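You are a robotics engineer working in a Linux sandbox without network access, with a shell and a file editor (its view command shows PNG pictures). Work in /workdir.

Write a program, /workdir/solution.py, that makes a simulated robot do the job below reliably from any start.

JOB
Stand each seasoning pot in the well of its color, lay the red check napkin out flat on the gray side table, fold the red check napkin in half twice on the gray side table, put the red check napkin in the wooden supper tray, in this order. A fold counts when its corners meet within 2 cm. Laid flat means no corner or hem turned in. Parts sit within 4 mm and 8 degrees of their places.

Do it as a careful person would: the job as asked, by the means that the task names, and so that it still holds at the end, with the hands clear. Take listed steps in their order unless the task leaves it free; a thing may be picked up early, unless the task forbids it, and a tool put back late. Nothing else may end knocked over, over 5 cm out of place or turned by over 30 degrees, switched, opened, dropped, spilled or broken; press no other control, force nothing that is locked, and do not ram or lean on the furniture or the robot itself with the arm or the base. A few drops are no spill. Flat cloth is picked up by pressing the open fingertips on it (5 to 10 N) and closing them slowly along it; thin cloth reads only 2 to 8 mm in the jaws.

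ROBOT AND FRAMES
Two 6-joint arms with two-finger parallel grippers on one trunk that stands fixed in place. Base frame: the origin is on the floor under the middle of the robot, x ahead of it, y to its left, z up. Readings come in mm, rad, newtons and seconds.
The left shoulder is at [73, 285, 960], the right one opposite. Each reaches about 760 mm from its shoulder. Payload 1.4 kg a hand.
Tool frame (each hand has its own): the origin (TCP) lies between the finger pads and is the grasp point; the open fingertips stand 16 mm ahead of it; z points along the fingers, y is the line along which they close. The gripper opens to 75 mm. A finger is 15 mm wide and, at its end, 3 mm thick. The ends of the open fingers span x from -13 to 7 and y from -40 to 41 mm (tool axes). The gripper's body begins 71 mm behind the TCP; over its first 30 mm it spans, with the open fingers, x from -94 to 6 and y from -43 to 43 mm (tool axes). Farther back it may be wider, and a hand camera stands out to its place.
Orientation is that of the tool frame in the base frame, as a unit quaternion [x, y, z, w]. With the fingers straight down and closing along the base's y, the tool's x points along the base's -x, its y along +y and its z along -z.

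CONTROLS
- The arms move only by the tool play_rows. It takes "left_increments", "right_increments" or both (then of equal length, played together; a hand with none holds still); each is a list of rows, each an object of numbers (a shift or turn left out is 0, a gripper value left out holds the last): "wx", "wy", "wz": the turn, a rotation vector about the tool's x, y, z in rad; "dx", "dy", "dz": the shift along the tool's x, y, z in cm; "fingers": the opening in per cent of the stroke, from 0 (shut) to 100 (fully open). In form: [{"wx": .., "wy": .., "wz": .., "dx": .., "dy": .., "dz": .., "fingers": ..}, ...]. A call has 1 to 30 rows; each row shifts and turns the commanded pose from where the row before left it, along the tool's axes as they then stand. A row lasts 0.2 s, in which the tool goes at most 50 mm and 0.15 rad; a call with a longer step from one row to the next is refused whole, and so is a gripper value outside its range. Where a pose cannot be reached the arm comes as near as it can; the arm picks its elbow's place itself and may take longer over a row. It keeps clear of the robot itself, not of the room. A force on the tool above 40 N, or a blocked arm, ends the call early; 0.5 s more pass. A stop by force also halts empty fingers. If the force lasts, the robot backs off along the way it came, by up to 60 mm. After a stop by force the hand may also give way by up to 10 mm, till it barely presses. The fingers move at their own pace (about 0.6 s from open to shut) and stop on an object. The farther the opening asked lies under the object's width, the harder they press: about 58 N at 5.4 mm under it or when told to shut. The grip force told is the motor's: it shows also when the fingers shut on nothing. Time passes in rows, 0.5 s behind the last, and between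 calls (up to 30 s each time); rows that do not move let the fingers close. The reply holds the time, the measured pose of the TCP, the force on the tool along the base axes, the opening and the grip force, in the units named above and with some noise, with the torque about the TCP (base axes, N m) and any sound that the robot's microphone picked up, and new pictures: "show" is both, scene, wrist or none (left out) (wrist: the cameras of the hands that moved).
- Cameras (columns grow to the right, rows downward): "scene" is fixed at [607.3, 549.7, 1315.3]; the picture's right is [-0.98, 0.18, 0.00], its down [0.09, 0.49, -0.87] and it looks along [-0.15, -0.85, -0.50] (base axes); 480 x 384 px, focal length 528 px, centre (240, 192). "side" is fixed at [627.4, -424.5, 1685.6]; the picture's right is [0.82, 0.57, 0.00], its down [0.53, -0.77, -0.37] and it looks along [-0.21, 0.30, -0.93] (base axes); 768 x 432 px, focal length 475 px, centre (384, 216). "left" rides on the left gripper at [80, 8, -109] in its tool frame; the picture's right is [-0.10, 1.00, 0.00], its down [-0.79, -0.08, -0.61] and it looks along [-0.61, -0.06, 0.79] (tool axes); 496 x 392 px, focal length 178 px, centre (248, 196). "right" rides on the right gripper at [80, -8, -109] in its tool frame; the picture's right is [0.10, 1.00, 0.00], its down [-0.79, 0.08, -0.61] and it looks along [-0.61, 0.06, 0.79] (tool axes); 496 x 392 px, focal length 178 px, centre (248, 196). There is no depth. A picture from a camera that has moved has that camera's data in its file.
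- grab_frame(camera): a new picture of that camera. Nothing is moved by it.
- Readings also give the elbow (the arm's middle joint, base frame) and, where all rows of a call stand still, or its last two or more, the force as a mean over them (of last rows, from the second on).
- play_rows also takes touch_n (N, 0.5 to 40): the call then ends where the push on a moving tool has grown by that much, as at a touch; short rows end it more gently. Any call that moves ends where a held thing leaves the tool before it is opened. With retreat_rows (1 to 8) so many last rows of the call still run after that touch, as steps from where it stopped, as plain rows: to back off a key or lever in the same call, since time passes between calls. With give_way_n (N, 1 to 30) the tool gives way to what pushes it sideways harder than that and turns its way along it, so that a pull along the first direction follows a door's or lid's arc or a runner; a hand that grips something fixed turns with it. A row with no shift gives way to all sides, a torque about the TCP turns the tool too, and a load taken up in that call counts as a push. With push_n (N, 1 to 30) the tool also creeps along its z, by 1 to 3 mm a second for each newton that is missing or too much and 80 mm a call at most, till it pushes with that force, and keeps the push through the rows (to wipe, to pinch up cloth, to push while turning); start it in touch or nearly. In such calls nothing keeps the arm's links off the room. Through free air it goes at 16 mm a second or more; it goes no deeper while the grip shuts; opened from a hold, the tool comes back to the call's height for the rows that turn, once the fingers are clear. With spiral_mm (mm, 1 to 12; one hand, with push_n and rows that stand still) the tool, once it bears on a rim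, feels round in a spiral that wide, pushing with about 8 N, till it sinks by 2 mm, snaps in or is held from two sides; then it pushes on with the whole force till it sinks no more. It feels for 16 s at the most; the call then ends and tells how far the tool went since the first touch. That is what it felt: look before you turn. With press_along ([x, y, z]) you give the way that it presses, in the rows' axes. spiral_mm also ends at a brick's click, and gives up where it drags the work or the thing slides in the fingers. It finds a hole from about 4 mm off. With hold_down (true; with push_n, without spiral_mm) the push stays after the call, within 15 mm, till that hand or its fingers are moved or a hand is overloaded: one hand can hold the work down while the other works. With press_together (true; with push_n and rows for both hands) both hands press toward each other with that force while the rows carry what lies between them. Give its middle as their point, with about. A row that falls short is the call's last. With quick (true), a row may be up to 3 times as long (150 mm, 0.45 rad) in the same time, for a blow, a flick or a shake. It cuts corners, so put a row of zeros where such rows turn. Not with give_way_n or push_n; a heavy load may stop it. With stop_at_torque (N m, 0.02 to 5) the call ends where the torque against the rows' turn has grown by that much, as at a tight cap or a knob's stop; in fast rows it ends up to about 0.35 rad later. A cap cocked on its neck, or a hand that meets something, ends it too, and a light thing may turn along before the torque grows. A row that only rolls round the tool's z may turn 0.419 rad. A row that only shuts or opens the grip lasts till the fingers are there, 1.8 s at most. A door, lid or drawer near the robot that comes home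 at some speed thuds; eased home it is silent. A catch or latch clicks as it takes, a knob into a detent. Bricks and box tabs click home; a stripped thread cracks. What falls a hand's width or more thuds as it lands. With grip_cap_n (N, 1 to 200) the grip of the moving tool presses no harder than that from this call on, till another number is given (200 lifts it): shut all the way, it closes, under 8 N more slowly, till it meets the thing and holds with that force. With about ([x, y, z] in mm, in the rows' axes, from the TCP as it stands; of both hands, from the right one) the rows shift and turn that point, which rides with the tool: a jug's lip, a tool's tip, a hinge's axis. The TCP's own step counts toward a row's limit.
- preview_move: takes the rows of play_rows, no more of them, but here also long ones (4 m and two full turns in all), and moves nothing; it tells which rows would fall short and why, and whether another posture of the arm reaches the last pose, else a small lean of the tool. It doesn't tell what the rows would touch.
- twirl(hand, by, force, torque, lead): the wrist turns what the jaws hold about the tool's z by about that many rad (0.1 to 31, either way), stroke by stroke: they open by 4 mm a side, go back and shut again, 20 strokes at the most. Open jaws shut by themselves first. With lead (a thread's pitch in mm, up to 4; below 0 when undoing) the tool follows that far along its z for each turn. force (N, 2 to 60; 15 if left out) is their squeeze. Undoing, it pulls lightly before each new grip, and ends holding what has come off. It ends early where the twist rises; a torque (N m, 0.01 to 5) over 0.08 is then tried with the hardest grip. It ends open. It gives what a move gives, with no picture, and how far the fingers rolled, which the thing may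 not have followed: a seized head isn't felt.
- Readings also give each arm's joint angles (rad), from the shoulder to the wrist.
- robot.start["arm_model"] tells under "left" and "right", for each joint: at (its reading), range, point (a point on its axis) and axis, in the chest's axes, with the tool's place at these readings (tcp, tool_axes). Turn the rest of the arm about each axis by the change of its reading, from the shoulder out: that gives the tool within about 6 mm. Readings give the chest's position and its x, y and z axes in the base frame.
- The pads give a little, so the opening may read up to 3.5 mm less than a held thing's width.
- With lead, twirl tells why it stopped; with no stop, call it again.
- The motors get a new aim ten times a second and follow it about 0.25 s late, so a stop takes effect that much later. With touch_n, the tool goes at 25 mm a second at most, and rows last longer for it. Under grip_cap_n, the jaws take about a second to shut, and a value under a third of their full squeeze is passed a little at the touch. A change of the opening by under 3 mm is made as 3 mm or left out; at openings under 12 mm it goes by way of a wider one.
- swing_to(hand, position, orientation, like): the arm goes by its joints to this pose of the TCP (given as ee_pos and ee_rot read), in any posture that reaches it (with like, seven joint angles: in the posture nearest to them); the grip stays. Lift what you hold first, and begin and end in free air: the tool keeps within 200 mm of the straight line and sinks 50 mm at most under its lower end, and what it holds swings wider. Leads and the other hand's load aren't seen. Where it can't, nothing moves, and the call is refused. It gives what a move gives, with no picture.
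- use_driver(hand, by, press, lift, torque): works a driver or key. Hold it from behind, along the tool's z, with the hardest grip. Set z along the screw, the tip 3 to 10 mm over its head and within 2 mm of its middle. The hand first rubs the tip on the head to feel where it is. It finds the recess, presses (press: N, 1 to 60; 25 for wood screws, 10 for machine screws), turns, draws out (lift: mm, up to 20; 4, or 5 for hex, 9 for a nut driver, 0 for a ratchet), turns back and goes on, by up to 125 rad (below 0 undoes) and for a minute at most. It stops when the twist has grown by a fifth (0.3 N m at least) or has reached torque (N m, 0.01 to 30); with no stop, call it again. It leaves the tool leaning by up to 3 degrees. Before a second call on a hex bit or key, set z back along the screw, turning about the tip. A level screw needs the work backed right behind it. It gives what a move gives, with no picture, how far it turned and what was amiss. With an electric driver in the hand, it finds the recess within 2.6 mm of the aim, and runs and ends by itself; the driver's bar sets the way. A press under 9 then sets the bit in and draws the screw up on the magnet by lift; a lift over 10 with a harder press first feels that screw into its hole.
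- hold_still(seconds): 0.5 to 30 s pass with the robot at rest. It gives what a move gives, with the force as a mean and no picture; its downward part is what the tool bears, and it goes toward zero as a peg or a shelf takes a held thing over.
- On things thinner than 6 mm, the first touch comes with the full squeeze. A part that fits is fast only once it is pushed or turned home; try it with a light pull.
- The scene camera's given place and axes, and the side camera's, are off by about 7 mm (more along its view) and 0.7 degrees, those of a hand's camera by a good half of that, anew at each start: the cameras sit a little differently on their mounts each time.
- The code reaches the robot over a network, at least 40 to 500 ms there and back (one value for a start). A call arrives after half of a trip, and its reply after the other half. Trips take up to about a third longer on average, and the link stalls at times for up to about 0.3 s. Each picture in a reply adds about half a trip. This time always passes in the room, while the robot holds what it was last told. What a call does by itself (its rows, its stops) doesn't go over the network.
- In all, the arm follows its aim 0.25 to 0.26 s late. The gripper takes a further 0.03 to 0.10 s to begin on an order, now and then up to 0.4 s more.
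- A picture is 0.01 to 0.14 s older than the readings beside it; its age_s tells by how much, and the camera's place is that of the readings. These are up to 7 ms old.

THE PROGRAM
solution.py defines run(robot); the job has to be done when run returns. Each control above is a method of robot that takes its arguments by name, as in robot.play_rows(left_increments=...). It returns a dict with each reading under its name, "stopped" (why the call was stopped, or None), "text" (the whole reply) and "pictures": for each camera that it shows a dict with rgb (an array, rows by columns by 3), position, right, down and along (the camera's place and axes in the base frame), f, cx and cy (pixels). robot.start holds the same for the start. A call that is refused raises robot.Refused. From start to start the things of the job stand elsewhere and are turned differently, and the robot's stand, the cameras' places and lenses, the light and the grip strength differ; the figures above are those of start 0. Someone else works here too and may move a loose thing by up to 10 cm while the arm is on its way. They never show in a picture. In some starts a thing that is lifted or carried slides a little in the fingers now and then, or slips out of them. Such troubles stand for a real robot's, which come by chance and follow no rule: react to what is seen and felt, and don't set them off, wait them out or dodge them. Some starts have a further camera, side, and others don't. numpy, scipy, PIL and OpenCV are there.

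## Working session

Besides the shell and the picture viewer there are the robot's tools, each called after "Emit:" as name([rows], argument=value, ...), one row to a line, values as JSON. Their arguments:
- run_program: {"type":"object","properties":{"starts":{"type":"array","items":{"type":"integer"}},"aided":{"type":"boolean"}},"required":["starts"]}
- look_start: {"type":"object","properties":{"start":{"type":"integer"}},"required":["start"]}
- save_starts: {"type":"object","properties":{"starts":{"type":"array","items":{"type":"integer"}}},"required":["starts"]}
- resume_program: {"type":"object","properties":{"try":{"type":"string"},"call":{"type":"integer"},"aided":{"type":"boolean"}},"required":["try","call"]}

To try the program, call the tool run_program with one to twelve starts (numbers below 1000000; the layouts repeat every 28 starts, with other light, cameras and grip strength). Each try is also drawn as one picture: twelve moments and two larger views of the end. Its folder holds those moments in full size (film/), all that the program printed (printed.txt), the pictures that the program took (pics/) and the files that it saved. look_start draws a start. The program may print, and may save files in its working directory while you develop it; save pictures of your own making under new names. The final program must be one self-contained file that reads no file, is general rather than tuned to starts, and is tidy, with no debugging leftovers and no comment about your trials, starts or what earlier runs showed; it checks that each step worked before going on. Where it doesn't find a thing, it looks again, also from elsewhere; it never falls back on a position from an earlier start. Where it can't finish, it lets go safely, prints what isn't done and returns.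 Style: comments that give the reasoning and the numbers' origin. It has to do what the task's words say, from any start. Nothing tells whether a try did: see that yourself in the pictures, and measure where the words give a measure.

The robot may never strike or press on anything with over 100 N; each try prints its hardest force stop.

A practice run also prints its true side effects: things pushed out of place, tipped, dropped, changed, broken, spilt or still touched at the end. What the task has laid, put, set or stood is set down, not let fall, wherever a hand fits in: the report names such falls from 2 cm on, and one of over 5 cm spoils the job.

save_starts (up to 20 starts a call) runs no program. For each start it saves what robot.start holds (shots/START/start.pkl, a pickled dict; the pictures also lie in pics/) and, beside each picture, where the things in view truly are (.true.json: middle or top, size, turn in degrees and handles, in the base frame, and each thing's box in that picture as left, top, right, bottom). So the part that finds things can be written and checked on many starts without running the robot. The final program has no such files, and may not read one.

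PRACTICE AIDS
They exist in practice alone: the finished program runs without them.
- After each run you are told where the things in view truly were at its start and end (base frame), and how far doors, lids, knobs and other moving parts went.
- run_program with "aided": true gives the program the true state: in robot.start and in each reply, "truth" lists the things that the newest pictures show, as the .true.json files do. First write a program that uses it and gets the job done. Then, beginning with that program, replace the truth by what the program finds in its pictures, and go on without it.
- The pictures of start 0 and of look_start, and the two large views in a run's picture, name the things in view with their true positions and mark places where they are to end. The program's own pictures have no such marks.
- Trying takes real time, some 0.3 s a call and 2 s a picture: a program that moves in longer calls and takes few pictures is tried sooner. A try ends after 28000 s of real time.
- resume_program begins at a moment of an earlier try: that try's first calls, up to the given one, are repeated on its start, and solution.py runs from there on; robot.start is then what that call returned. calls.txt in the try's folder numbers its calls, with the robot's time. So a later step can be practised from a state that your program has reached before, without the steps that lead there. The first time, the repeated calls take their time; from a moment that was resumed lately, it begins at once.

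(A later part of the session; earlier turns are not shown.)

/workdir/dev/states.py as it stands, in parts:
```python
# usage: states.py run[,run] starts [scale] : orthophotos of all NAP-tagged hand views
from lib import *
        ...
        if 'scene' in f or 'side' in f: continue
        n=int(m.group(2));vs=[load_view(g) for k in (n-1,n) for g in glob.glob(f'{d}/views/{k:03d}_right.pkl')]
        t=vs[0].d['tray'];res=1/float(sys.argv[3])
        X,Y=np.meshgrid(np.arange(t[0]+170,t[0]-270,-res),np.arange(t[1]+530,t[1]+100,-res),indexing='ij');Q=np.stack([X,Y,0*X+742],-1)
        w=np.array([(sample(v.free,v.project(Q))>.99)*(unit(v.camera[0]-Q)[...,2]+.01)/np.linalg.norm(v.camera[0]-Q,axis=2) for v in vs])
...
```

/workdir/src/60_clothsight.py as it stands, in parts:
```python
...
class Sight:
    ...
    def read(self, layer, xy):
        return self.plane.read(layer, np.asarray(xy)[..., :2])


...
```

Emit:
run_program(starts=[25,26,6,24,14,8,22,1,7,12], aided=true)

```text
start 25: the program crashed; ended at 275 s after 199 calls; force stops 0; side effects: none; picture: runs/040_start25/film.png
truly, at the start (base frame, mm): white seasoning pot middle [426.0, -249.0, 768.0], turned 69.0 degrees; black seasoning pot middle [496.0, -282.0, 768.0], turned 70.0 degrees; red seasoning pot middle [380.0, -528.0, 768.0], turned 55.0 degrees; green seasoning pot middle [381.0, -435.0, 768.0], turned 83.0 degrees; red check napkin middle [549.0, -175.0, 759.0], its own corners [[499.0, -199.0, 746.0], [566.0, -252.0, 741.0], [621.0, -195.0, 741.0], [548.0, -50.0, 741.0]], 23% lying open; gray side table top [535.0, -35.0, 740.0], turned -90.0 degrees; wooden supper tray top [607.0, -480.0, 745.0], turned -90.0 degrees; piston ring middle [470.0, 70.0, 744.0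], turned -90.0 degrees; hand wheel middle [397.0, 185.0, 747.0], turned -90.0 degrees; piston middle [475.0, 155.0, 757.0], turned -90.0 degrees; roll of ground lamb middle [560.0, 67.0, 777.0], turned -90.0 degrees; small ceramic coaster middle [560.0, 67.0, 743.0], turned 0.0 degrees; stuffer barrel middle [560.0, 149.0, 782.0], turned -90.0 degrees; stuffing nozzle middle [400.0, 282.0, 750.0], turned 0.0 degrees; wooden supper tray middle [580.0, -480.0, 752.0], turned -90.0 degrees; stuffer base middle [523.0, 285.0, 820.0], turned -90.0 degrees
truly, at the end (base frame, mm): white seasoning pot middle [470.0, -399.0, 774.0], turned 113.0 degrees; black seasoning pot middle [470.0, -452.0, 774.0], turned 115.0 degrees; red seasoning pot middle [470.0, -508.0, 774.0], turned 55.0 degrees; green seasoning pot middle [468.0, -561.0, 774.0], turned 98.0 degrees; red check napkin middle [558.0, -159.0, 748.0], its own corners [[593.0, -206.0, 741.0], [633.0, -271.0, 767.0], [647.0, -47.0, 741.0], [401.0, -87.0, 746.0]], 47% lying open; gray side table top [535.0, -35.0, 740.0], turned -90.0 degrees; wooden supper tray top [607.0, -480.0, 745.0], turned -90.0 degrees; spindle middle [405.0, 390.0, 784.0], turned 0.0 degrees; stuffing nozzle middle [400.0, 282.0, 750.0], turned 0.0 degrees; spindle holder middle [405.0, 390.0, 755.0], turned -90.0 degrees; brass nut middle [383.0, 457.0, 747.0], turned 0.0 degrees; hand wheel middle [397.0, 185.0, 747.0], turned -90.0 degrees; stuffer base middle [523.0, 285.0, 820.0], turned -90.0 degrees; piston middle [475.0, 155.0, 757.0], turned -90.0 degrees; crossbar middle [493.0, 460.0, 746.0], turned -90.0 degrees; piston ring middle [470.0, 70.0, 744.0], turned -90.0 degrees
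Traceback (most recent call last):
  File "solution.py", line 1618, in run
    liking = {1: 40, -1: 0} if last != 1 or hist[-1] > hist[-2] + 0.1 else {1: -80, -1: 0}
                                                       ~~~~~~~~~^~~~~
TypeError: can only concatenate str (not "float") to str

start 26: the program crashed; ended at 276 s after 189 calls; force stops 0; side effects: none; picture: runs/040_start26/film.png
truly, at the start (base frame, mm): white seasoning pot middle [411.0, -325.0, 768.0], turned -154.0 degrees; black seasoning pot middle [349.0, -401.0, 768.0], turned 99.0 degrees; red seasoning pot middle [347.0, -525.0, 768.0], turned -21.0 degrees; green seasoning pot middle [333.0, -311.0, 768.0], turned 12.0 degrees; red check napkin middle [545.0, -208.0, 762.0], its own corners [[503.0, -203.0, 741.0], [511.0, -285.0, 741.0], [595.0, -263.0, 742.0], [589.0, -87.0, 741.0]], 23% lying open; gray side table top [485.0, -35.0, 740.0], turned -90.0 degrees; wooden supper tray top [557.0, -480.0, 745.0], turned -90.0 degrees; piston ring middle [420.0, 70.0, 744.0], turned -90.0 degrees; roll of ground lamb middle [510.0, 67.0, 777.0], turned -90.0 degrees; hand wheel middle [347.0, 185.0, 747.0], turned -90.0 degrees; piston middle [425.0, 155.0, 757.0], turned -90.0 degrees; small ceramic coaster middle [510.0, 67.0, 743.0], turned 0.0 degrees; wooden supper tray middle [530.0, -480.0, 752.0], turned -90.0 degrees; stuffer barrel middle [510.0, 149.0, 782.0], turned -90.0 degrees; stuffing nozzle middle [350.0, 282.0, 750.0], turned 0.0 degrees; stuffer base middle [473.0, 285.0, 820.0], turned -90.0 degrees
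truly, at the end (base frame, mm): white seasoning pot middle [419.0, -398.0, 774.0], turned -154.0 degrees; black seasoning pot middle [420.0, -454.0, 774.0], turned 9.0 degrees; red seasoning pot middle [418.0, -506.0, 774.0], turned -21.0 degrees; green seasoning pot middle [420.0, -560.0, 774.0], turned 27.0 degrees; red check napkin middle [557.0, -202.0, 751.0], its own corners [[566.0, -253.0, 741.0], [637.0, -283.0, 743.0], [605.0, -85.0, 741.0], [437.0, -234.0, 752.0]], 34% lying open; gray side table top [485.0, -35.0, 740.0], turned -90.0 degrees; wooden supper tray top [557.0, -480.0, 745.0], turned -90.0 degrees; spindle middle [355.0, 390.0, 784.0], turned 0.0 degrees; stuffing nozzle middle [350.0, 282.0, 750.0], turned 0.0 degrees; spindle holder middle [355.0, 390.0, 755.0], turned -90.0 degrees; brass nut middle [333.0, 457.0, 747.0], turned 0.0 degrees; hand wheel middle [347.0, 185.0, 747.0], turned -90.0 degrees; post sleeve middle [390.0, 470.0, 752.0], turned -90.0 degrees; brass nut middle [333.0, 515.0, 747.0], turned 0.0 degrees; stuffer base middle [473.0, 285.0, 820.0], turned -90.0 degrees; post sleeve middle [390.0, 520.0, 752.0], turned -90.0 degrees
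Traceback (most recent call last):
  File "solution.py", line 1618, in run
    liking = {1: 40, -1: 0} if last != 1 or hist[-1] > hist[-2] + 0.1 else {1: -80, -1: 0}
                                                       ~~~~~~~~~^~~~~
TypeError: can only concatenate str (not "float") to str

start 6: the program crashed; ended at 223 s after 199 calls; force stops 0; side effects: none; picture: runs/040_start6/film.png
truly, at the start (base frame, mm): white seasoning pot middle [245.0, -316.0, 768.0], turned -4.0 degrees; black seasoning pot middle [294.0, -382.0, 768.0], turned 66.0 degrees; red seasoning pot middle [256.0, -237.0, 768.0], turned -7.0 degrees; green seasoning pot middle [297.0, -172.0, 768.0], turned -3.0 degrees; red check napkin middle [423.0, 13.0, 761.0], its own corners [[377.0, 27.0, 741.0], [411.0, -65.0, 741.0], [456.0, -42.0, 742.0], [459.0, 134.0, 741.0]], 21% lying open; gray side table top [435.0, 115.0, 740.0], turned -90.0 degrees; wooden supper tray top [507.0, -330.0, 745.0], turned -90.0 degrees; wooden supper tray middle [480.0, -330.0, 752.0], turned -90.0 degrees; piston ring middle [370.0, 220.0, 744.0], turned -90.0 degrees; roll of ground lamb middle [460.0, 217.0, 777.0], turned -90.0 degrees; small ceramic coaster middle [460.0, 217.0, 743.0], turned 0.0 degrees; piston middle [375.0, 305.0, 757.0], turned -90.0 degrees; stuffer barrel middle [460.0, 299.0, 782.0], turned -90.0 degrees; hand wheel middle [297.0, 335.0, 747.0], turned -90.0 degrees
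truly, at the end (base frame, mm): white seasoning pot middle [370.0, -248.0, 774.0], turned -64.0 degrees; black seasoning pot middle [370.0, -302.0, 774.0], turned 156.0 degrees; red seasoning pot middle [369.0, -356.0, 774.0], turned -7.0 degrees; green seasoning pot middle [370.0, -410.0, 774.0], turned -3.0 degrees; red check napkin middle [423.0, 13.0, 761.0], its own corners [[377.0, 27.0, 741.0], [411.0, -65.0, 741.0], [456.0, -42.0, 742.0], [459.0, 134.0, 741.0]], 21% lying open; gray side table top [435.0, 115.0, 740.0], turned -90.0 degrees; wooden supper tray top [507.0, -330.0, 745.0], turned -90.0 degrees; wooden supper tray middle [480.0, -330.0, 752.0], turned -90.0 degrees; hand wheel middle [297.0, 335.0, 747.0], turned -90.0 degrees; piston middle [375.0, 305.0, 757.0], turned -90.0 degrees; piston ring middle [370.0, 220.0, 744.0], turned -90.0 degrees; stuffer barrel middle [460.0, 299.0, 782.0], turned -90.0 degrees; roll of ground lamb middle [460.0, 217.0, 777.0], turned -90.0 degrees; small ceramic coaster middle [460.0, 217.0, 743.0], turned 0.0 degrees; leaflet middle [579.0, 435.0, 887.0], turned -90.0 degrees
Traceback (most recent call last):
  File "solution.py", line 1613, in run
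    rig = dev_start(robot); hist = []; last = None
  File "solution.py", line 1608, in dev_start
    seat_pots(rig); rig.park('right')
    ~~~~~~~~~^^^^^
  File "solution.py", line 1075, in seat_pots
    raise Trouble("not seated: the " + ", ".join(todo) + " pot")
<run_path>.Trouble: not seated: the  pot

start 24: the program crashed; ended at 296 s after 222 calls; force stops 0; side effects: none; picture: runs/040_start24/film.png
truly, at the start (base frame, mm): white seasoning pot middle [388.0, -359.0, 768.0], turned -174.0 degrees; black seasoning pot middle [417.0, -159.0, 768.0], turned 23.0 degrees; red seasoning pot middle [397.0, -442.0, 768.0], turned -106.0 degrees; green seasoning pot middle [351.0, -240.0, 768.0], turned 18.0 degrees; red check napkin middle [528.0, 26.0, 759.0], its own corners [[471.0, 19.0, 745.0], [530.0, -49.0, 741.0], [580.0, -23.0, 745.0], [505.0, 168.0, 742.0]], 23% lying open; gray side table top [535.0, 115.0, 740.0], turned -90.0 degrees; wooden supper tray top [607.0, -330.0, 745.0], turned -90.0 degrees; piston ring middle [470.0, 220.0, 744.0], turned -90.0 degrees; wooden supper tray middle [580.0, -330.0, 752.0], turned -90.0 degrees; hand wheel middle [397.0, 335.0, 747.0], turned -90.0 degrees; roll of ground lamb middle [560.0, 217.0, 777.0], turned -90.0 degrees; piston middle [475.0, 305.0, 757.0], turned -90.0 degrees; small ceramic coaster middle [560.0, 217.0, 743.0], turned 0.0 degrees; stuffer barrel middle [560.0, 299.0, 782.0], turned -90.0 degrees
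truly, at the end (base frame, mm): white seasoning pot middle [468.0, -252.0, 774.0], turned -170.0 degrees; black seasoning pot middle [464.0, -298.0, 778.0], turned 28.0 degrees; red seasoning pot middle [469.0, -358.0, 774.0], turned -49.0 degrees; green seasoning pot middle [470.0, -412.0, 774.0], turned 18.0 degrees; red check napkin middle [528.0, 26.0, 759.0], its own corners [[471.0, 19.0, 745.0], [530.0, -49.0, 741.0], [580.0, -23.0, 745.0], [505.0, 168.0, 742.0]], 23% lying open; gray side table top [535.0, 115.0, 740.0], turned -90.0 degrees; wooden supper tray top [607.0, -331.0, 745.0], turned -90.0 degrees; wooden supper tray middle [580.0, -331.0, 752.0], turned -90.0 degrees; hand wheel middle [397.0, 335.0, 747.0], turned -90.0 degrees; stuffing nozzle middle [400.0, 432.0, 750.0], turned 0.0 degrees; piston middle [475.0, 305.0, 757.0], turned -90.0 degrees; spindle middle [405.0, 540.0, 784.0], turned 0.0 degrees; piston ring middle [470.0, 220.0, 744.0], turned -90.0 degrees; spindle holder middle [405.0, 540.0, 755.0], turned -90.0 degrees; stuffer barrel middle [560.0, 299.0, 782.0], turned -90.0 degrees; stuffer base middle [523.0, 435.0, 820.0], turned -90.0 degrees
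Traceback (most recent call last):
  File "solution.py", line 1613, in run
    rig = dev_start(robot); hist = []; last = None
  File "solution.py", line 1608, in dev_start
    seat_pots(rig); rig.park('right')
    ~~~~~~~~~^^^^^
  File "solution.py", line 1075, in seat_pots
    raise Trouble("not seated: the " + ", ".join(todo) + " pot")
<run_path>.Trouble: not seated: the black pot

start 14: the program ran to its end; ended at 165 s after 123 calls; force stops 0; side effects: none; picture: runs/040_start14/film.png
truly, at the start (base frame, mm): white seasoning pot middle [334.0, -475.0, 768.0], turned -69.0 degrees; black seasoning pot middle [338.0, -347.0, 768.0], turned -173.0 degrees; red seasoning pot middle [334.0, -549.0, 768.0], turned 158.0 degrees; green seasoning pot middle [379.0, -143.0, 768.0], turned 14.0 degrees; red check napkin middle [581.0, -80.0, 759.0], its own corners [[501.0, -68.0, 741.0], [528.0, -169.0, 741.0], [662.0, -115.0, 741.0], [571.0, 34.0, 765.0]], 28% lying open; gray side table top [485.0, 15.0, 740.0], turned -90.0 degrees; wooden supper tray top [557.0, -430.0, 745.0], turned -90.0 degrees; piston ring middle [420.0, 120.0, 744.0], turned -90.0 degrees; roll of ground lamb middle [510.0, 117.0, 777.0], turned -90.0 degrees; hand wheel middle [347.0, 235.0, 747.0], turned -90.0 degrees; piston middle [425.0, 205.0, 757.0], turned -90.0 degrees; wooden supper tray middle [530.0, -430.0, 752.0], turned -90.0 degrees; small ceramic coaster middle [510.0, 117.0, 743.0], turned 0.0 degrees; stuffer barrel middle [510.0, 199.0, 782.0], turned -90.0 degrees; stuffing nozzle middle [350.0, 332.0, 750.0], turned 0.0 degrees; stuffer base middle [473.0, 335.0, 820.0], turned -90.0 degrees
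truly, at the end (base frame, mm): white seasoning pot middle [420.0, -349.0, 774.0], turned -10.0 degrees; black seasoning pot middle [419.0, -403.0, 774.0], turned -173.0 degrees; red seasoning pot middle [418.0, -457.0, 774.0], turned -127.0 degrees; green seasoning pot middle [420.0, -511.0, 774.0], turned 14.0 degrees; red check napkin middle [581.0, -80.0, 759.0], its own corners [[501.0, -68.0, 741.0], [528.0, -169.0, 741.0], [662.0, -115.0, 741.0], [571.0, 34.0, 765.0]], 28% lying open; gray side table top [485.0, 15.0, 740.0], turned -90.0 degrees; wooden supper tray top [557.0, -430.0, 745.0], turned -90.0 degrees; stuffing nozzle middle [350.0, 332.0, 750.0], turned 0.0 degrees; spindle middle [355.0, 440.0, 784.0], turned 0.0 degrees; hand wheel middle [347.0, 235.0, 747.0], turned -90.0 degrees; spindle holder middle [355.0, 440.0, 755.0], turned -90.0 degrees; piston middle [425.0, 205.0, 757.0], turned -90.0 degrees; stuffer base middle [473.0, 335.0, 820.0], turned -90.0 degrees; piston ring middle [420.0, 120.0, 744.0], turned -90.0 degrees; stuffer barrel middle [510.0, 199.0, 782.0], turned -90.0 degrees; crossbar middle [443.0, 510.0, 746.0], turned -90.0 degrees
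[0.28, 'heap-1', 'the left hand has no way to [631.  29. 843.]']

start 8: the program crashed; ended at 339 s after 242 calls; force stops 0; side effects: none; picture: runs/040_start8/film.png
truly, at the start (base frame, mm): white seasoning pot middle [368.0, -444.0, 768.0], turned 72.0 degrees; black seasoning pot middle [411.0, -136.0, 768.0], turned 63.0 degrees; red seasoning pot middle [388.0, -383.0, 768.0], turned -131.0 degrees; green seasoning pot middle [390.0, -257.0, 768.0], turned 27.0 degrees; red check napkin middle [611.0, -31.0, 765.0], its own corners [[561.0, -13.0, 741.0], [585.0, -108.0, 741.0], [646.0, -93.0, 741.0], [623.0, 86.0, 741.0]], 20% lying open; gray side table top [535.0, 65.0, 740.0], turned -90.0 degrees; wooden supper tray top [607.0, -380.0, 745.0], turned -90.0 degrees; piston ring middle [470.0, 170.0, 744.0], turned -90.0 degrees; wooden supper tray middle [580.0, -380.0, 752.0], turned -90.0 degrees; hand wheel middle [397.0, 285.0, 747.0], turned -90.0 degrees; roll of ground lamb middle [560.0, 167.0, 777.0], turned -90.0 degrees; piston middle [475.0, 255.0, 757.0], turned -90.0 degrees; small ceramic coaster middle [560.0, 167.0, 743.0], turned 0.0 degrees; stuffer barrel middle [560.0, 249.0, 782.0], turned -90.0 degrees; stuffing nozzle middle [400.0, 382.0, 750.0], turned 0.0 degrees
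truly, at the end (base frame, mm): white seasoning pot middle [469.0, -298.0, 774.0], turned 117.0 degrees; black seasoning pot middle [469.0, -353.0, 774.0], turned 63.0 degrees; red seasoning pot middle [468.0, -406.0, 774.0], turned -71.0 degrees; green seasoning pot middle [469.0, -460.0, 774.0], turned 27.0 degrees; red check napkin middle [573.0, -74.0, 748.0], its own corners [[661.0, -202.0, 741.0], [452.0, -156.0, 747.0], [698.0, -73.0, 741.0], [599.0, 76.0, 742.0]], 47% lying open; gray side table top [535.0, 65.0, 740.0], turned -90.0 degrees; wooden supper tray top [607.0, -380.0, 745.0], turned -90.0 degrees; hand wheel middle [397.0, 285.0, 747.0], turned -90.0 degrees; stuffing nozzle middle [400.0, 382.0, 750.0], turned 0.0 degrees; piston middle [475.0, 255.0, 757.0], turned -90.0 degrees; piston ring middle [470.0, 170.0, 744.0], turned -90.0 degrees; stuffer base middle [523.0, 385.0, 820.0], turned -90.0 degrees; stuffer barrel middle [560.0, 249.0, 782.0], turned -90.0 degrees; wooden supper tray middle [580.0, -380.0, 752.0], turned -90.0 degrees; roll of ground lamb middle [560.0, 167.0, 777.0], turned -90.0 degrees
Traceback (most recent call last):
  File "solution.py", line 1618, in run
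    liking = {1: 40, -1: 0} if last != 1 or hist[-1] > hist[-2] + 0.1 else {1: -80, -1: 0}
                                                       ~~~~~~~~~^~~~~
TypeError: can only concatenate str (not "float") to str

start 22: the program crashed; ended at 292 s after 205 calls; force stops 0; side effects: none; picture: runs/040_start22/film.png
truly, at the start (base frame, mm): white seasoning pot middle [310.0, -396.0, 768.0], turned -88.0 degrees; black seasoning pot middle [435.0, -218.0, 768.0], turned 5.0 degrees; red seasoning pot middle [319.0, -493.0, 768.0], turned -64.0 degrees; green seasoning pot middle [348.0, -304.0, 768.0], turned -79.0 degrees; red check napkin middle [509.0, -88.0, 759.0], its own corners [[459.0, -92.0, 741.0], [493.0, -165.0, 741.0], [566.0, -139.0, 741.0], [538.0, 53.0, 741.0]], 24% lying open; gray side table top [485.0, 65.0, 740.0], turned -90.0 degrees; wooden supper tray top [557.0, -380.0, 745.0], turned -90.0 degrees; wooden supper tray middle [530.0, -380.0, 752.0], turned -90.0 degrees; piston ring middle [420.0, 170.0, 744.0], turned -90.0 degrees; roll of ground lamb middle [510.0, 167.0, 777.0], turned -90.0 degrees; hand wheel middle [347.0, 285.0, 747.0], turned -90.0 degrees; piston middle [425.0, 255.0, 757.0], turned -90.0 degrees; small ceramic coaster middle [510.0, 167.0, 743.0], turned 0.0 degrees; stuffer barrel middle [510.0, 249.0, 782.0], turned -90.0 degrees; stuffing nozzle middle [350.0, 382.0, 750.0], turned 0.0 degrees
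truly, at the end (base frame, mm): white seasoning pot middle [420.0, -298.0, 774.0], turned -43.0 degrees; black seasoning pot middle [419.0, -353.0, 774.0], turned 5.0 degrees; red seasoning pot middle [419.0, -408.0, 774.0], turned -33.0 degrees; green seasoning pot middle [419.0, -460.0, 774.0], turned -80.0 degrees; red check napkin middle [504.0, -84.0, 748.0], its own corners [[411.0, -162.0, 758.0], [598.0, -184.0, 741.0], [599.0, 69.0, 747.0], [391.0, -23.0, 742.0]], 56% lying open; gray side table top [485.0, 65.0, 740.0], turned -90.0 degrees; wooden supper tray top [557.0, -380.0, 745.0], turned -90.0 degrees; hand wheel middle [347.0, 285.0, 747.0], turned -90.0 degrees; stuffing nozzle middle [350.0, 382.0, 750.0], turned 0.0 degrees; spindle holder middle [355.0, 490.0, 755.0], turned -90.0 degrees; piston middle [425.0, 255.0, 757.0], turned -90.0 degrees; piston ring middle [420.0, 170.0, 744.0], turned -90.0 degrees; stuffer base middle [473.0, 385.0, 820.0], turned -90.0 degrees; stuffer barrel middle [510.0, 249.0, 782.0], turned -90.0 degrees; wooden supper tray middle [530.0, -380.0, 752.0], turned -90.0 degrees; roll of ground lamb middle [510.0, 167.0, 777.0], turned -90.0 degrees
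Traceback (most recent call last):
  File "solution.py", line 1618, in run
    liking = {1: 40, -1: 0} if last != 1 or hist[-1] > hist[-2] + 0.1 else {1: -80, -1: 0}
                                                       ~~~~~~~~~^~~~~
TypeError: can only concatenate str (not "float") to str

start 1: the program ran to its end; ended at 259 s after 177 calls; force stops 0; side effects: check napkin on the floor; picture: runs/040_start1/film.png
truly, at the start (base frame, mm): white seasoning pot middle [321.0, -299.0, 768.0], turned 87.0 degrees; black seasoning pot middle [359.0, -157.0, 768.0], turned 9.0 degrees; red seasoning pot middle [346.0, -380.0, 768.0], turned -90.0 degrees; green seasoning pot middle [331.0, -216.0, 768.0], turned -114.0 degrees; red check napkin middle [485.0, -67.0, 758.0], its own corners [[423.0, -73.0, 745.0], [472.0, -153.0, 741.0], [546.0, -97.0, 741.0], [483.0, 70.0, 741.0]], 24% lying open; gray side table top [485.0, 115.0, 740.0], turned -90.0 degrees; wooden supper tray top [557.0, -330.0, 745.0], turned -90.0 degrees; wooden supper tray middle [530.0, -330.0, 752.0], turned -90.0 degrees; piston ring middle [420.0, 220.0, 744.0], turned -90.0 degrees; roll of ground lamb middle [510.0, 217.0, 777.0], turned -90.0 degrees; small ceramic coaster middle [510.0, 217.0, 743.0], turned 0.0 degrees; piston middle [425.0, 305.0, 757.0], turned -90.0 degrees; hand wheel middle [347.0, 335.0, 747.0], turned -90.0 degrees; stuffer barrel middle [510.0, 299.0, 782.0], turned -90.0 degrees
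truly, at the end (base frame, mm): white seasoning pot middle [420.0, -248.0, 774.0], turned 87.0 degrees; black seasoning pot middle [418.0, -302.0, 774.0], turned 99.0 degrees; red seasoning pot middle [420.0, -356.0, 774.0], turned -90.0 degrees; green seasoning pot middle [420.0, -411.0, 774.0], turned -25.0 degrees; red check napkin middle [278.0, -11.0, 53.0], its own corners [[346.0, -109.0, 0.0], [319.0, -19.0, 170.0], [200.0, 134.0, 46.0], [223.0, -17.0, 10.0]], 22% lying open; gray side table top [485.0, 115.0, 740.0], turned -90.0 degrees; wooden supper tray top [557.0, -330.0, 745.0], turned -90.0 degrees; piston ring middle [420.0, 220.0, 744.0], turned -90.0 degrees; hand wheel middle [347.0, 335.0, 747.0], turned -90.0 degrees; piston middle [425.0, 305.0, 757.0], turned -90.0 degrees; roll of ground lamb middle [510.0, 217.0, 777.0], turned -90.0 degrees; small ceramic coaster middle [510.0, 217.0, 743.0], turned 0.0 degrees; wooden supper tray middle [530.0, -330.0, 752.0], turned -90.0 degrees; stuffer barrel middle [510.0, 299.0, 782.0], turned -90.0 degrees; stuffer base middle [473.0, 435.0, 820.0], turned -90.0 degrees
[0.24, 'heap-1', 0.31, 'hem-1', 'the left hand has no way to [239. 102. 835.]']

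start 7: the program crashed; ended at 319 s after 222 calls; force stops 0; side effects: none; picture: runs/040_start7/film.png
truly, at the start (base frame, mm): white seasoning pot middle [454.0, -269.0, 768.0], turned -70.0 degrees; black seasoning pot middle [349.0, -370.0, 768.0], turned -85.0 degrees; red seasoning pot middle [324.0, -436.0, 768.0], turned -49.0 degrees; green seasoning pot middle [292.0, -379.0, 768.0], turned 1.0 degrees; red check napkin middle [510.0, -151.0, 763.0], its own corners [[446.0, -130.0, 741.0], [469.0, -227.0, 741.0], [569.0, -169.0, 741.0], [537.0, -32.0, 741.0]], 22% lying open; gray side table top [485.0, 15.0, 740.0], turned -90.0 degrees; wooden supper tray top [557.0, -430.0, 745.0], turned -90.0 degrees; piston ring middle [420.0, 120.0, 744.0], turned -90.0 degrees; roll of ground lamb middle [510.0, 117.0, 777.0], turned -90.0 degrees; wooden supper tray middle [530.0, -430.0, 752.0], turned -90.0 degrees; hand wheel middle [347.0, 235.0, 747.0], turned -90.0 degrees; piston middle [425.0, 205.0, 757.0], turned -90.0 degrees; small ceramic coaster middle [510.0, 117.0, 743.0], turned 0.0 degrees; stuffer barrel middle [510.0, 199.0, 782.0], turned -90.0 degrees; stuffing nozzle middle [350.0, 332.0, 750.0], turned 0.0 degrees; stuffer base middle [473.0, 335.0, 820.0], turned -90.0 degrees
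truly, at the end (base frame, mm): white seasoning pot middle [420.0, -349.0, 774.0], turned -69.0 degrees; black seasoning pot middle [419.0, -402.0, 774.0], turned -10.0 degrees; red seasoning pot middle [418.0, -457.0, 774.0], turned 9.0 degrees; green seasoning pot middle [419.0, -511.0, 774.0], turned 16.0 degrees; red check napkin middle [348.0, -121.0, 752.0], its own corners [[420.0, -187.0, 742.0], [340.0, -207.0, 741.0], [465.0, -38.0, 742.0], [308.0, -31.0, 741.0]], 34% lying open; gray side table top [485.0, 15.0, 740.0], turned -90.0 degrees; wooden supper tray top [557.0, -430.0, 745.0], turned -90.0 degrees; stuffing nozzle middle [350.0, 332.0, 750.0], turned 0.0 degrees; spindle middle [355.0, 440.0, 784.0], turned 0.0 degrees; hand wheel middle [347.0, 235.0, 747.0], turned -90.0 degrees; spindle holder middle [355.0, 440.0, 755.0], turned -90.0 degrees; piston middle [425.0, 205.0, 757.0], turned -90.0 degrees; stuffer base middle [473.0, 335.0, 820.0], turned -90.0 degrees; piston ring middle [420.0, 120.0, 744.0], turned -90.0 degrees; stuffer barrel middle [510.0, 199.0, 782.0], turned -90.0 degrees; crossbar middle [443.0, 510.0, 746.0], turned -90.0 degrees
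Traceback (most recent call last):
  File "solution.py", line 1618, in run
    liking = {1: 40, -1: 0} if last != 1 or hist[-1] > hist[-2] + 0.1 else {1: -80, -1: 0}
                                                       ~~~~~~~~~^~~~~
TypeError: can only concatenate str (not "float") to str

start 12: the program crashed; ended at 217 s after 146 calls; force stops 0; side effects: none; picture: runs/040_start12/film.png
truly, at the start (base frame, mm): white seasoning pot middle [349.0, -391.0, 768.0], turned -94.0 degrees; black seasoning pot middle [328.0, -209.0, 768.0], turned -130.0 degrees; red seasoning pot middle [304.0, -453.0, 768.0], turned -83.0 degrees; green seasoning pot middle [472.0, -209.0, 768.0], turned 67.0 degrees; red check napkin middle [472.0, -63.0, 762.0], its own corners [[417.0, -82.0, 745.0], [471.0, -143.0, 741.0], [514.0, -113.0, 741.0], [456.0, 76.0, 753.0]], 21% lying open; gray side table top [485.0, 65.0, 740.0], turned -90.0 degrees; wooden supper tray top [557.0, -380.0, 745.0], turned -90.0 degrees; piston ring middle [420.0, 170.0, 744.0], turned -90.0 degrees; roll of ground lamb middle [510.0, 167.0, 777.0], turned -90.0 degrees; wooden supper tray middle [530.0, -380.0, 752.0], turned -90.0 degrees; small ceramic coaster middle [510.0, 167.0, 743.0], turned 0.0 degrees; piston middle [425.0, 255.0, 757.0], turned -90.0 degrees; hand wheel middle [347.0, 285.0, 747.0], turned -90.0 degrees; stuffer barrel middle [510.0, 249.0, 782.0], turned -90.0 degrees; stuffing nozzle middle [350.0, 382.0, 750.0], turned 0.0 degrees
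truly, at the end (base frame, mm): white seasoning pot middle [420.0, -298.0, 774.0], turned -106.0 degrees; black seasoning pot middle [419.0, -352.0, 774.0], turned -130.0 degrees; red seasoning pot middle [420.0, -406.0, 774.0], turned 9.0 degrees; green seasoning pot middle [419.0, -460.0, 774.0], turned 67.0 degrees; red check napkin middle [472.0, -63.0, 762.0], its own corners [[417.0, -82.0, 745.0], [471.0, -143.0, 741.0], [514.0, -113.0, 741.0], [456.0, 76.0, 753.0]], 21% lying open; gray side table top [485.0, 65.0, 740.0], turned -90.0 degrees; wooden supper tray top [557.0, -380.0, 745.0], turned -90.0 degrees; hand wheel middle [347.0, 285.0, 747.0], turned -90.0 degrees; stuffing nozzle middle [350.0, 382.0, 750.0], turned 0.0 degrees; spindle middle [355.0, 490.0, 784.0], turned 0.0 degrees; roll of ground lamb middle [510.0, 167.0, 777.0], turned -90.0 degrees; piston ring middle [420.0, 170.0, 744.0], turned -90.0 degrees; spindle holder middle [355.0, 490.0, 755.0], turned -90.0 degrees; piston middle [425.0, 255.0, 757.0], turned -90.0 degrees; small ceramic coaster middle [510.0, 167.0, 743.0], turned 0.0 degrees; stuffer base middle [473.0, 385.0, 820.0], turned -90.0 degrees
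Traceback (most recent call last):
  File "solution.py", line 1615, in run
    sight = survey_cloth(rig); found = patches(sight); NAP(rig, f'op{op}'); hist.append(rig.open)
  File "solution.py", line 1383, in survey_cloth
    views = [rig.look_from("right", pose) for pose in poses if pose]
             ~~~~~~~~~~~~~^^^^^^^^^^^^^^^
  File "solution.py", line 679, in look_from
    self.travel(hand, pose)
    ~~~~~~~~~~~^^^^^^^^^^^^
  File "solution.py", line 639, in travel
    raise Trouble(f"the {hand} hand does not reach {pose[0].round()}")
<run_path>.Trouble: the right hand does not reach [508. -86. 960.]
```

```bash
cd /workdir/dev; python3 - <<'E'
s=open('states.py').read()
s=s.replace("for k in (n-1,n)","for k in (n-2,n-1,n)").replace("t[0]-270","t[0]-290")
open('states.py','w').write(s)
E
for s in 6 24; do echo == $s; grep -v "^   foot" ../runs/040_start$s/log.txt | cut -c1-170 | tail -32; done; sed -n '/CLOTH/,$p' ../runs/040_start1/log.txt | grep -v option | cut -c1-170;  python3 states.py 040 25,26,8,22,7,1 0.75 'op[12]'
```

```text
== 6
survey {}
survey {'green': [299.0, -168.0], 'red': [258.0, -232.0]}
plan green [(0, 0), (0, 0)]
hover green true off [-0.8  1.5 -0.5] tilt 1 tray [ 5.1 -3.7]
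done green True True 69.1
plan red [(45, 0), (45, 0)]
hover red true off [ 2.2  1.2 -1.5] tilt 1 tray [ 6.2 -3.1]
done red True True 93.6
survey {'black': [343.0, -179.0]}
plan black [(0, 0), (45, 0)]
done black False False 108.7
survey {'white': [249.0, -315.0]}
plan white [(60, 0), (0, 0)]
hover white true off [ 2.2 -0.5 -1.5] tilt 1 tray [ 4.5 -1.6]
done white True True 144.8
survey {'black': [349.0, -183.0]}
plan black [(0, 8), (90, 8)]
done black False False 158.5
survey {'black': [445.0, -189.0]}
plan black [(0, 8), (90, 8)]
done black False False 174.7
survey {}
survey {}
survey {'black': [299.0, -381.0]}
plan black [(0, 8), (90, 8)]
hover black true off [ 1.2  0.8 -0.5] tilt 1 tray [ 4.5 -1.6]
done black True True 223.3
== 24
survey {'green': [354.0, -241.0], 'red': [402.0, -444.0], 'black': [420.0, -162.0], 'white': [392.0, -360.0]}
plan green [(0, 0), (0, 0)]
hover green true off [ 2.2  1.5 -1.5] tilt 0 tray [ 4.  -3.1]
done green True True 81.3
plan black [(0, 0), (0, 0)]
done black True False 99.1
survey {'red': [402.0, -444.0], 'white': [391.0, -362.0]}
plan white [(0, 0), (0, 0)]
hover white true off [ 1.2  0.5 -3.5] tilt 0 tray [ 4.3 -1.7]
done white True True 143.5
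plan red [(-75, 48), (-15, 48)]
   STOP ['right'] stopped in row 6 (right hand): the held thing left the tool; the commanded pose is now the 158.0
done red True False 160.8
survey {'red': [407.0, -451.0]}
plan red [(-75, 48), (-15, 48)]
hover red true off [-5.8  1.2 -0.5] tilt 1 tray [ 2.1 -1.8]
done red True True 204.8
survey {}
survey {}
survey {}
survey {}
survey {}
survey {}
CLOTH
NAP op0 view 36 [[-110, 259, 745], [-61, 179, 741], [13, 235, 741], [-50, 402, 741]] 0.24 799.0 sides [155, 94, 93, 178] t 152.7 real 162 call 0
   patches [10, 6, 4] [0, 0, 0, 0]
OP heap-1 313 [[-39.0, 202.0], [-59.0, 370.0]]
   pressed left [-58.8 369.9] (21, 12) [ 0.1 -0.4 -4.7]
   pinched [ 1.  -1.2 -1.5] w 2.5 t 169.3
   pressed right [-39.4 201.5] (-9, 12) [0.8 0.3 3.1]
   pinched [0.6 1.  6.9] w 3.3 t 183.8
   taut 224 212 2.5 3.4
NAP taut view 37 [[-23, 239, 964], [30, 198, 1006], [76, 307, 977], [67, 426, 1036]] 0.21 1075.0 sides [220, 79, 122, 133] t 191.9 real 237 call 0
NAP low view 38 [[-278, 266, 745], [-209, 199, 741], [-107, 300, 747], [-176, 428, 749]] 0.26 796.0 sides [191, 96, 144, 145] t 199.9 real 258 call 0
NAP op1 view 41 [[-283, 265, 743], [-211, 185, 741], [-102, 292, 749], [-181, 444, 741]] 0.31 786.0 sides [206, 108, 153, 171] t 215.0 real 271 call 0
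   patches [29, 13, 6, 4] [0, 0, 7, 0]
OP hem-1 313 [[-217.0, 415.0], [-227.0, 230.0]]
   pressed left [-217.4  415.4] (-3, 12) [ 0.  -0.1 -4.6]
   pinched [-0.8  0.2 -0.9] w 2.8 t 230.7
   pressed right [-227.1  230.1] (-3, 4) [0.7 1.3 3.5]
   pinched [-0.5  3.   8.6] w 3.0 t 242.7
   taut 208 196 2.8 3.0
NAP taut view 42 [[-1, 239, 999], [92, 180, 1045], [112, 308, 1012], [47, 430, 1054]] 0.2 1093.0 sides [204, 119, 134, 144] t 249.1 real 339 call 0
NAP low view 43 [[-349, 229, 738], [-226, 222, 741], [-181, 304, 745], [-262, 419, 768]] 0.26 786.0 sides [211, 123, 94, 143] t 258.1 real 365 call 0
TROUBLE the left hand has no way to [239. 102. 835.]
```

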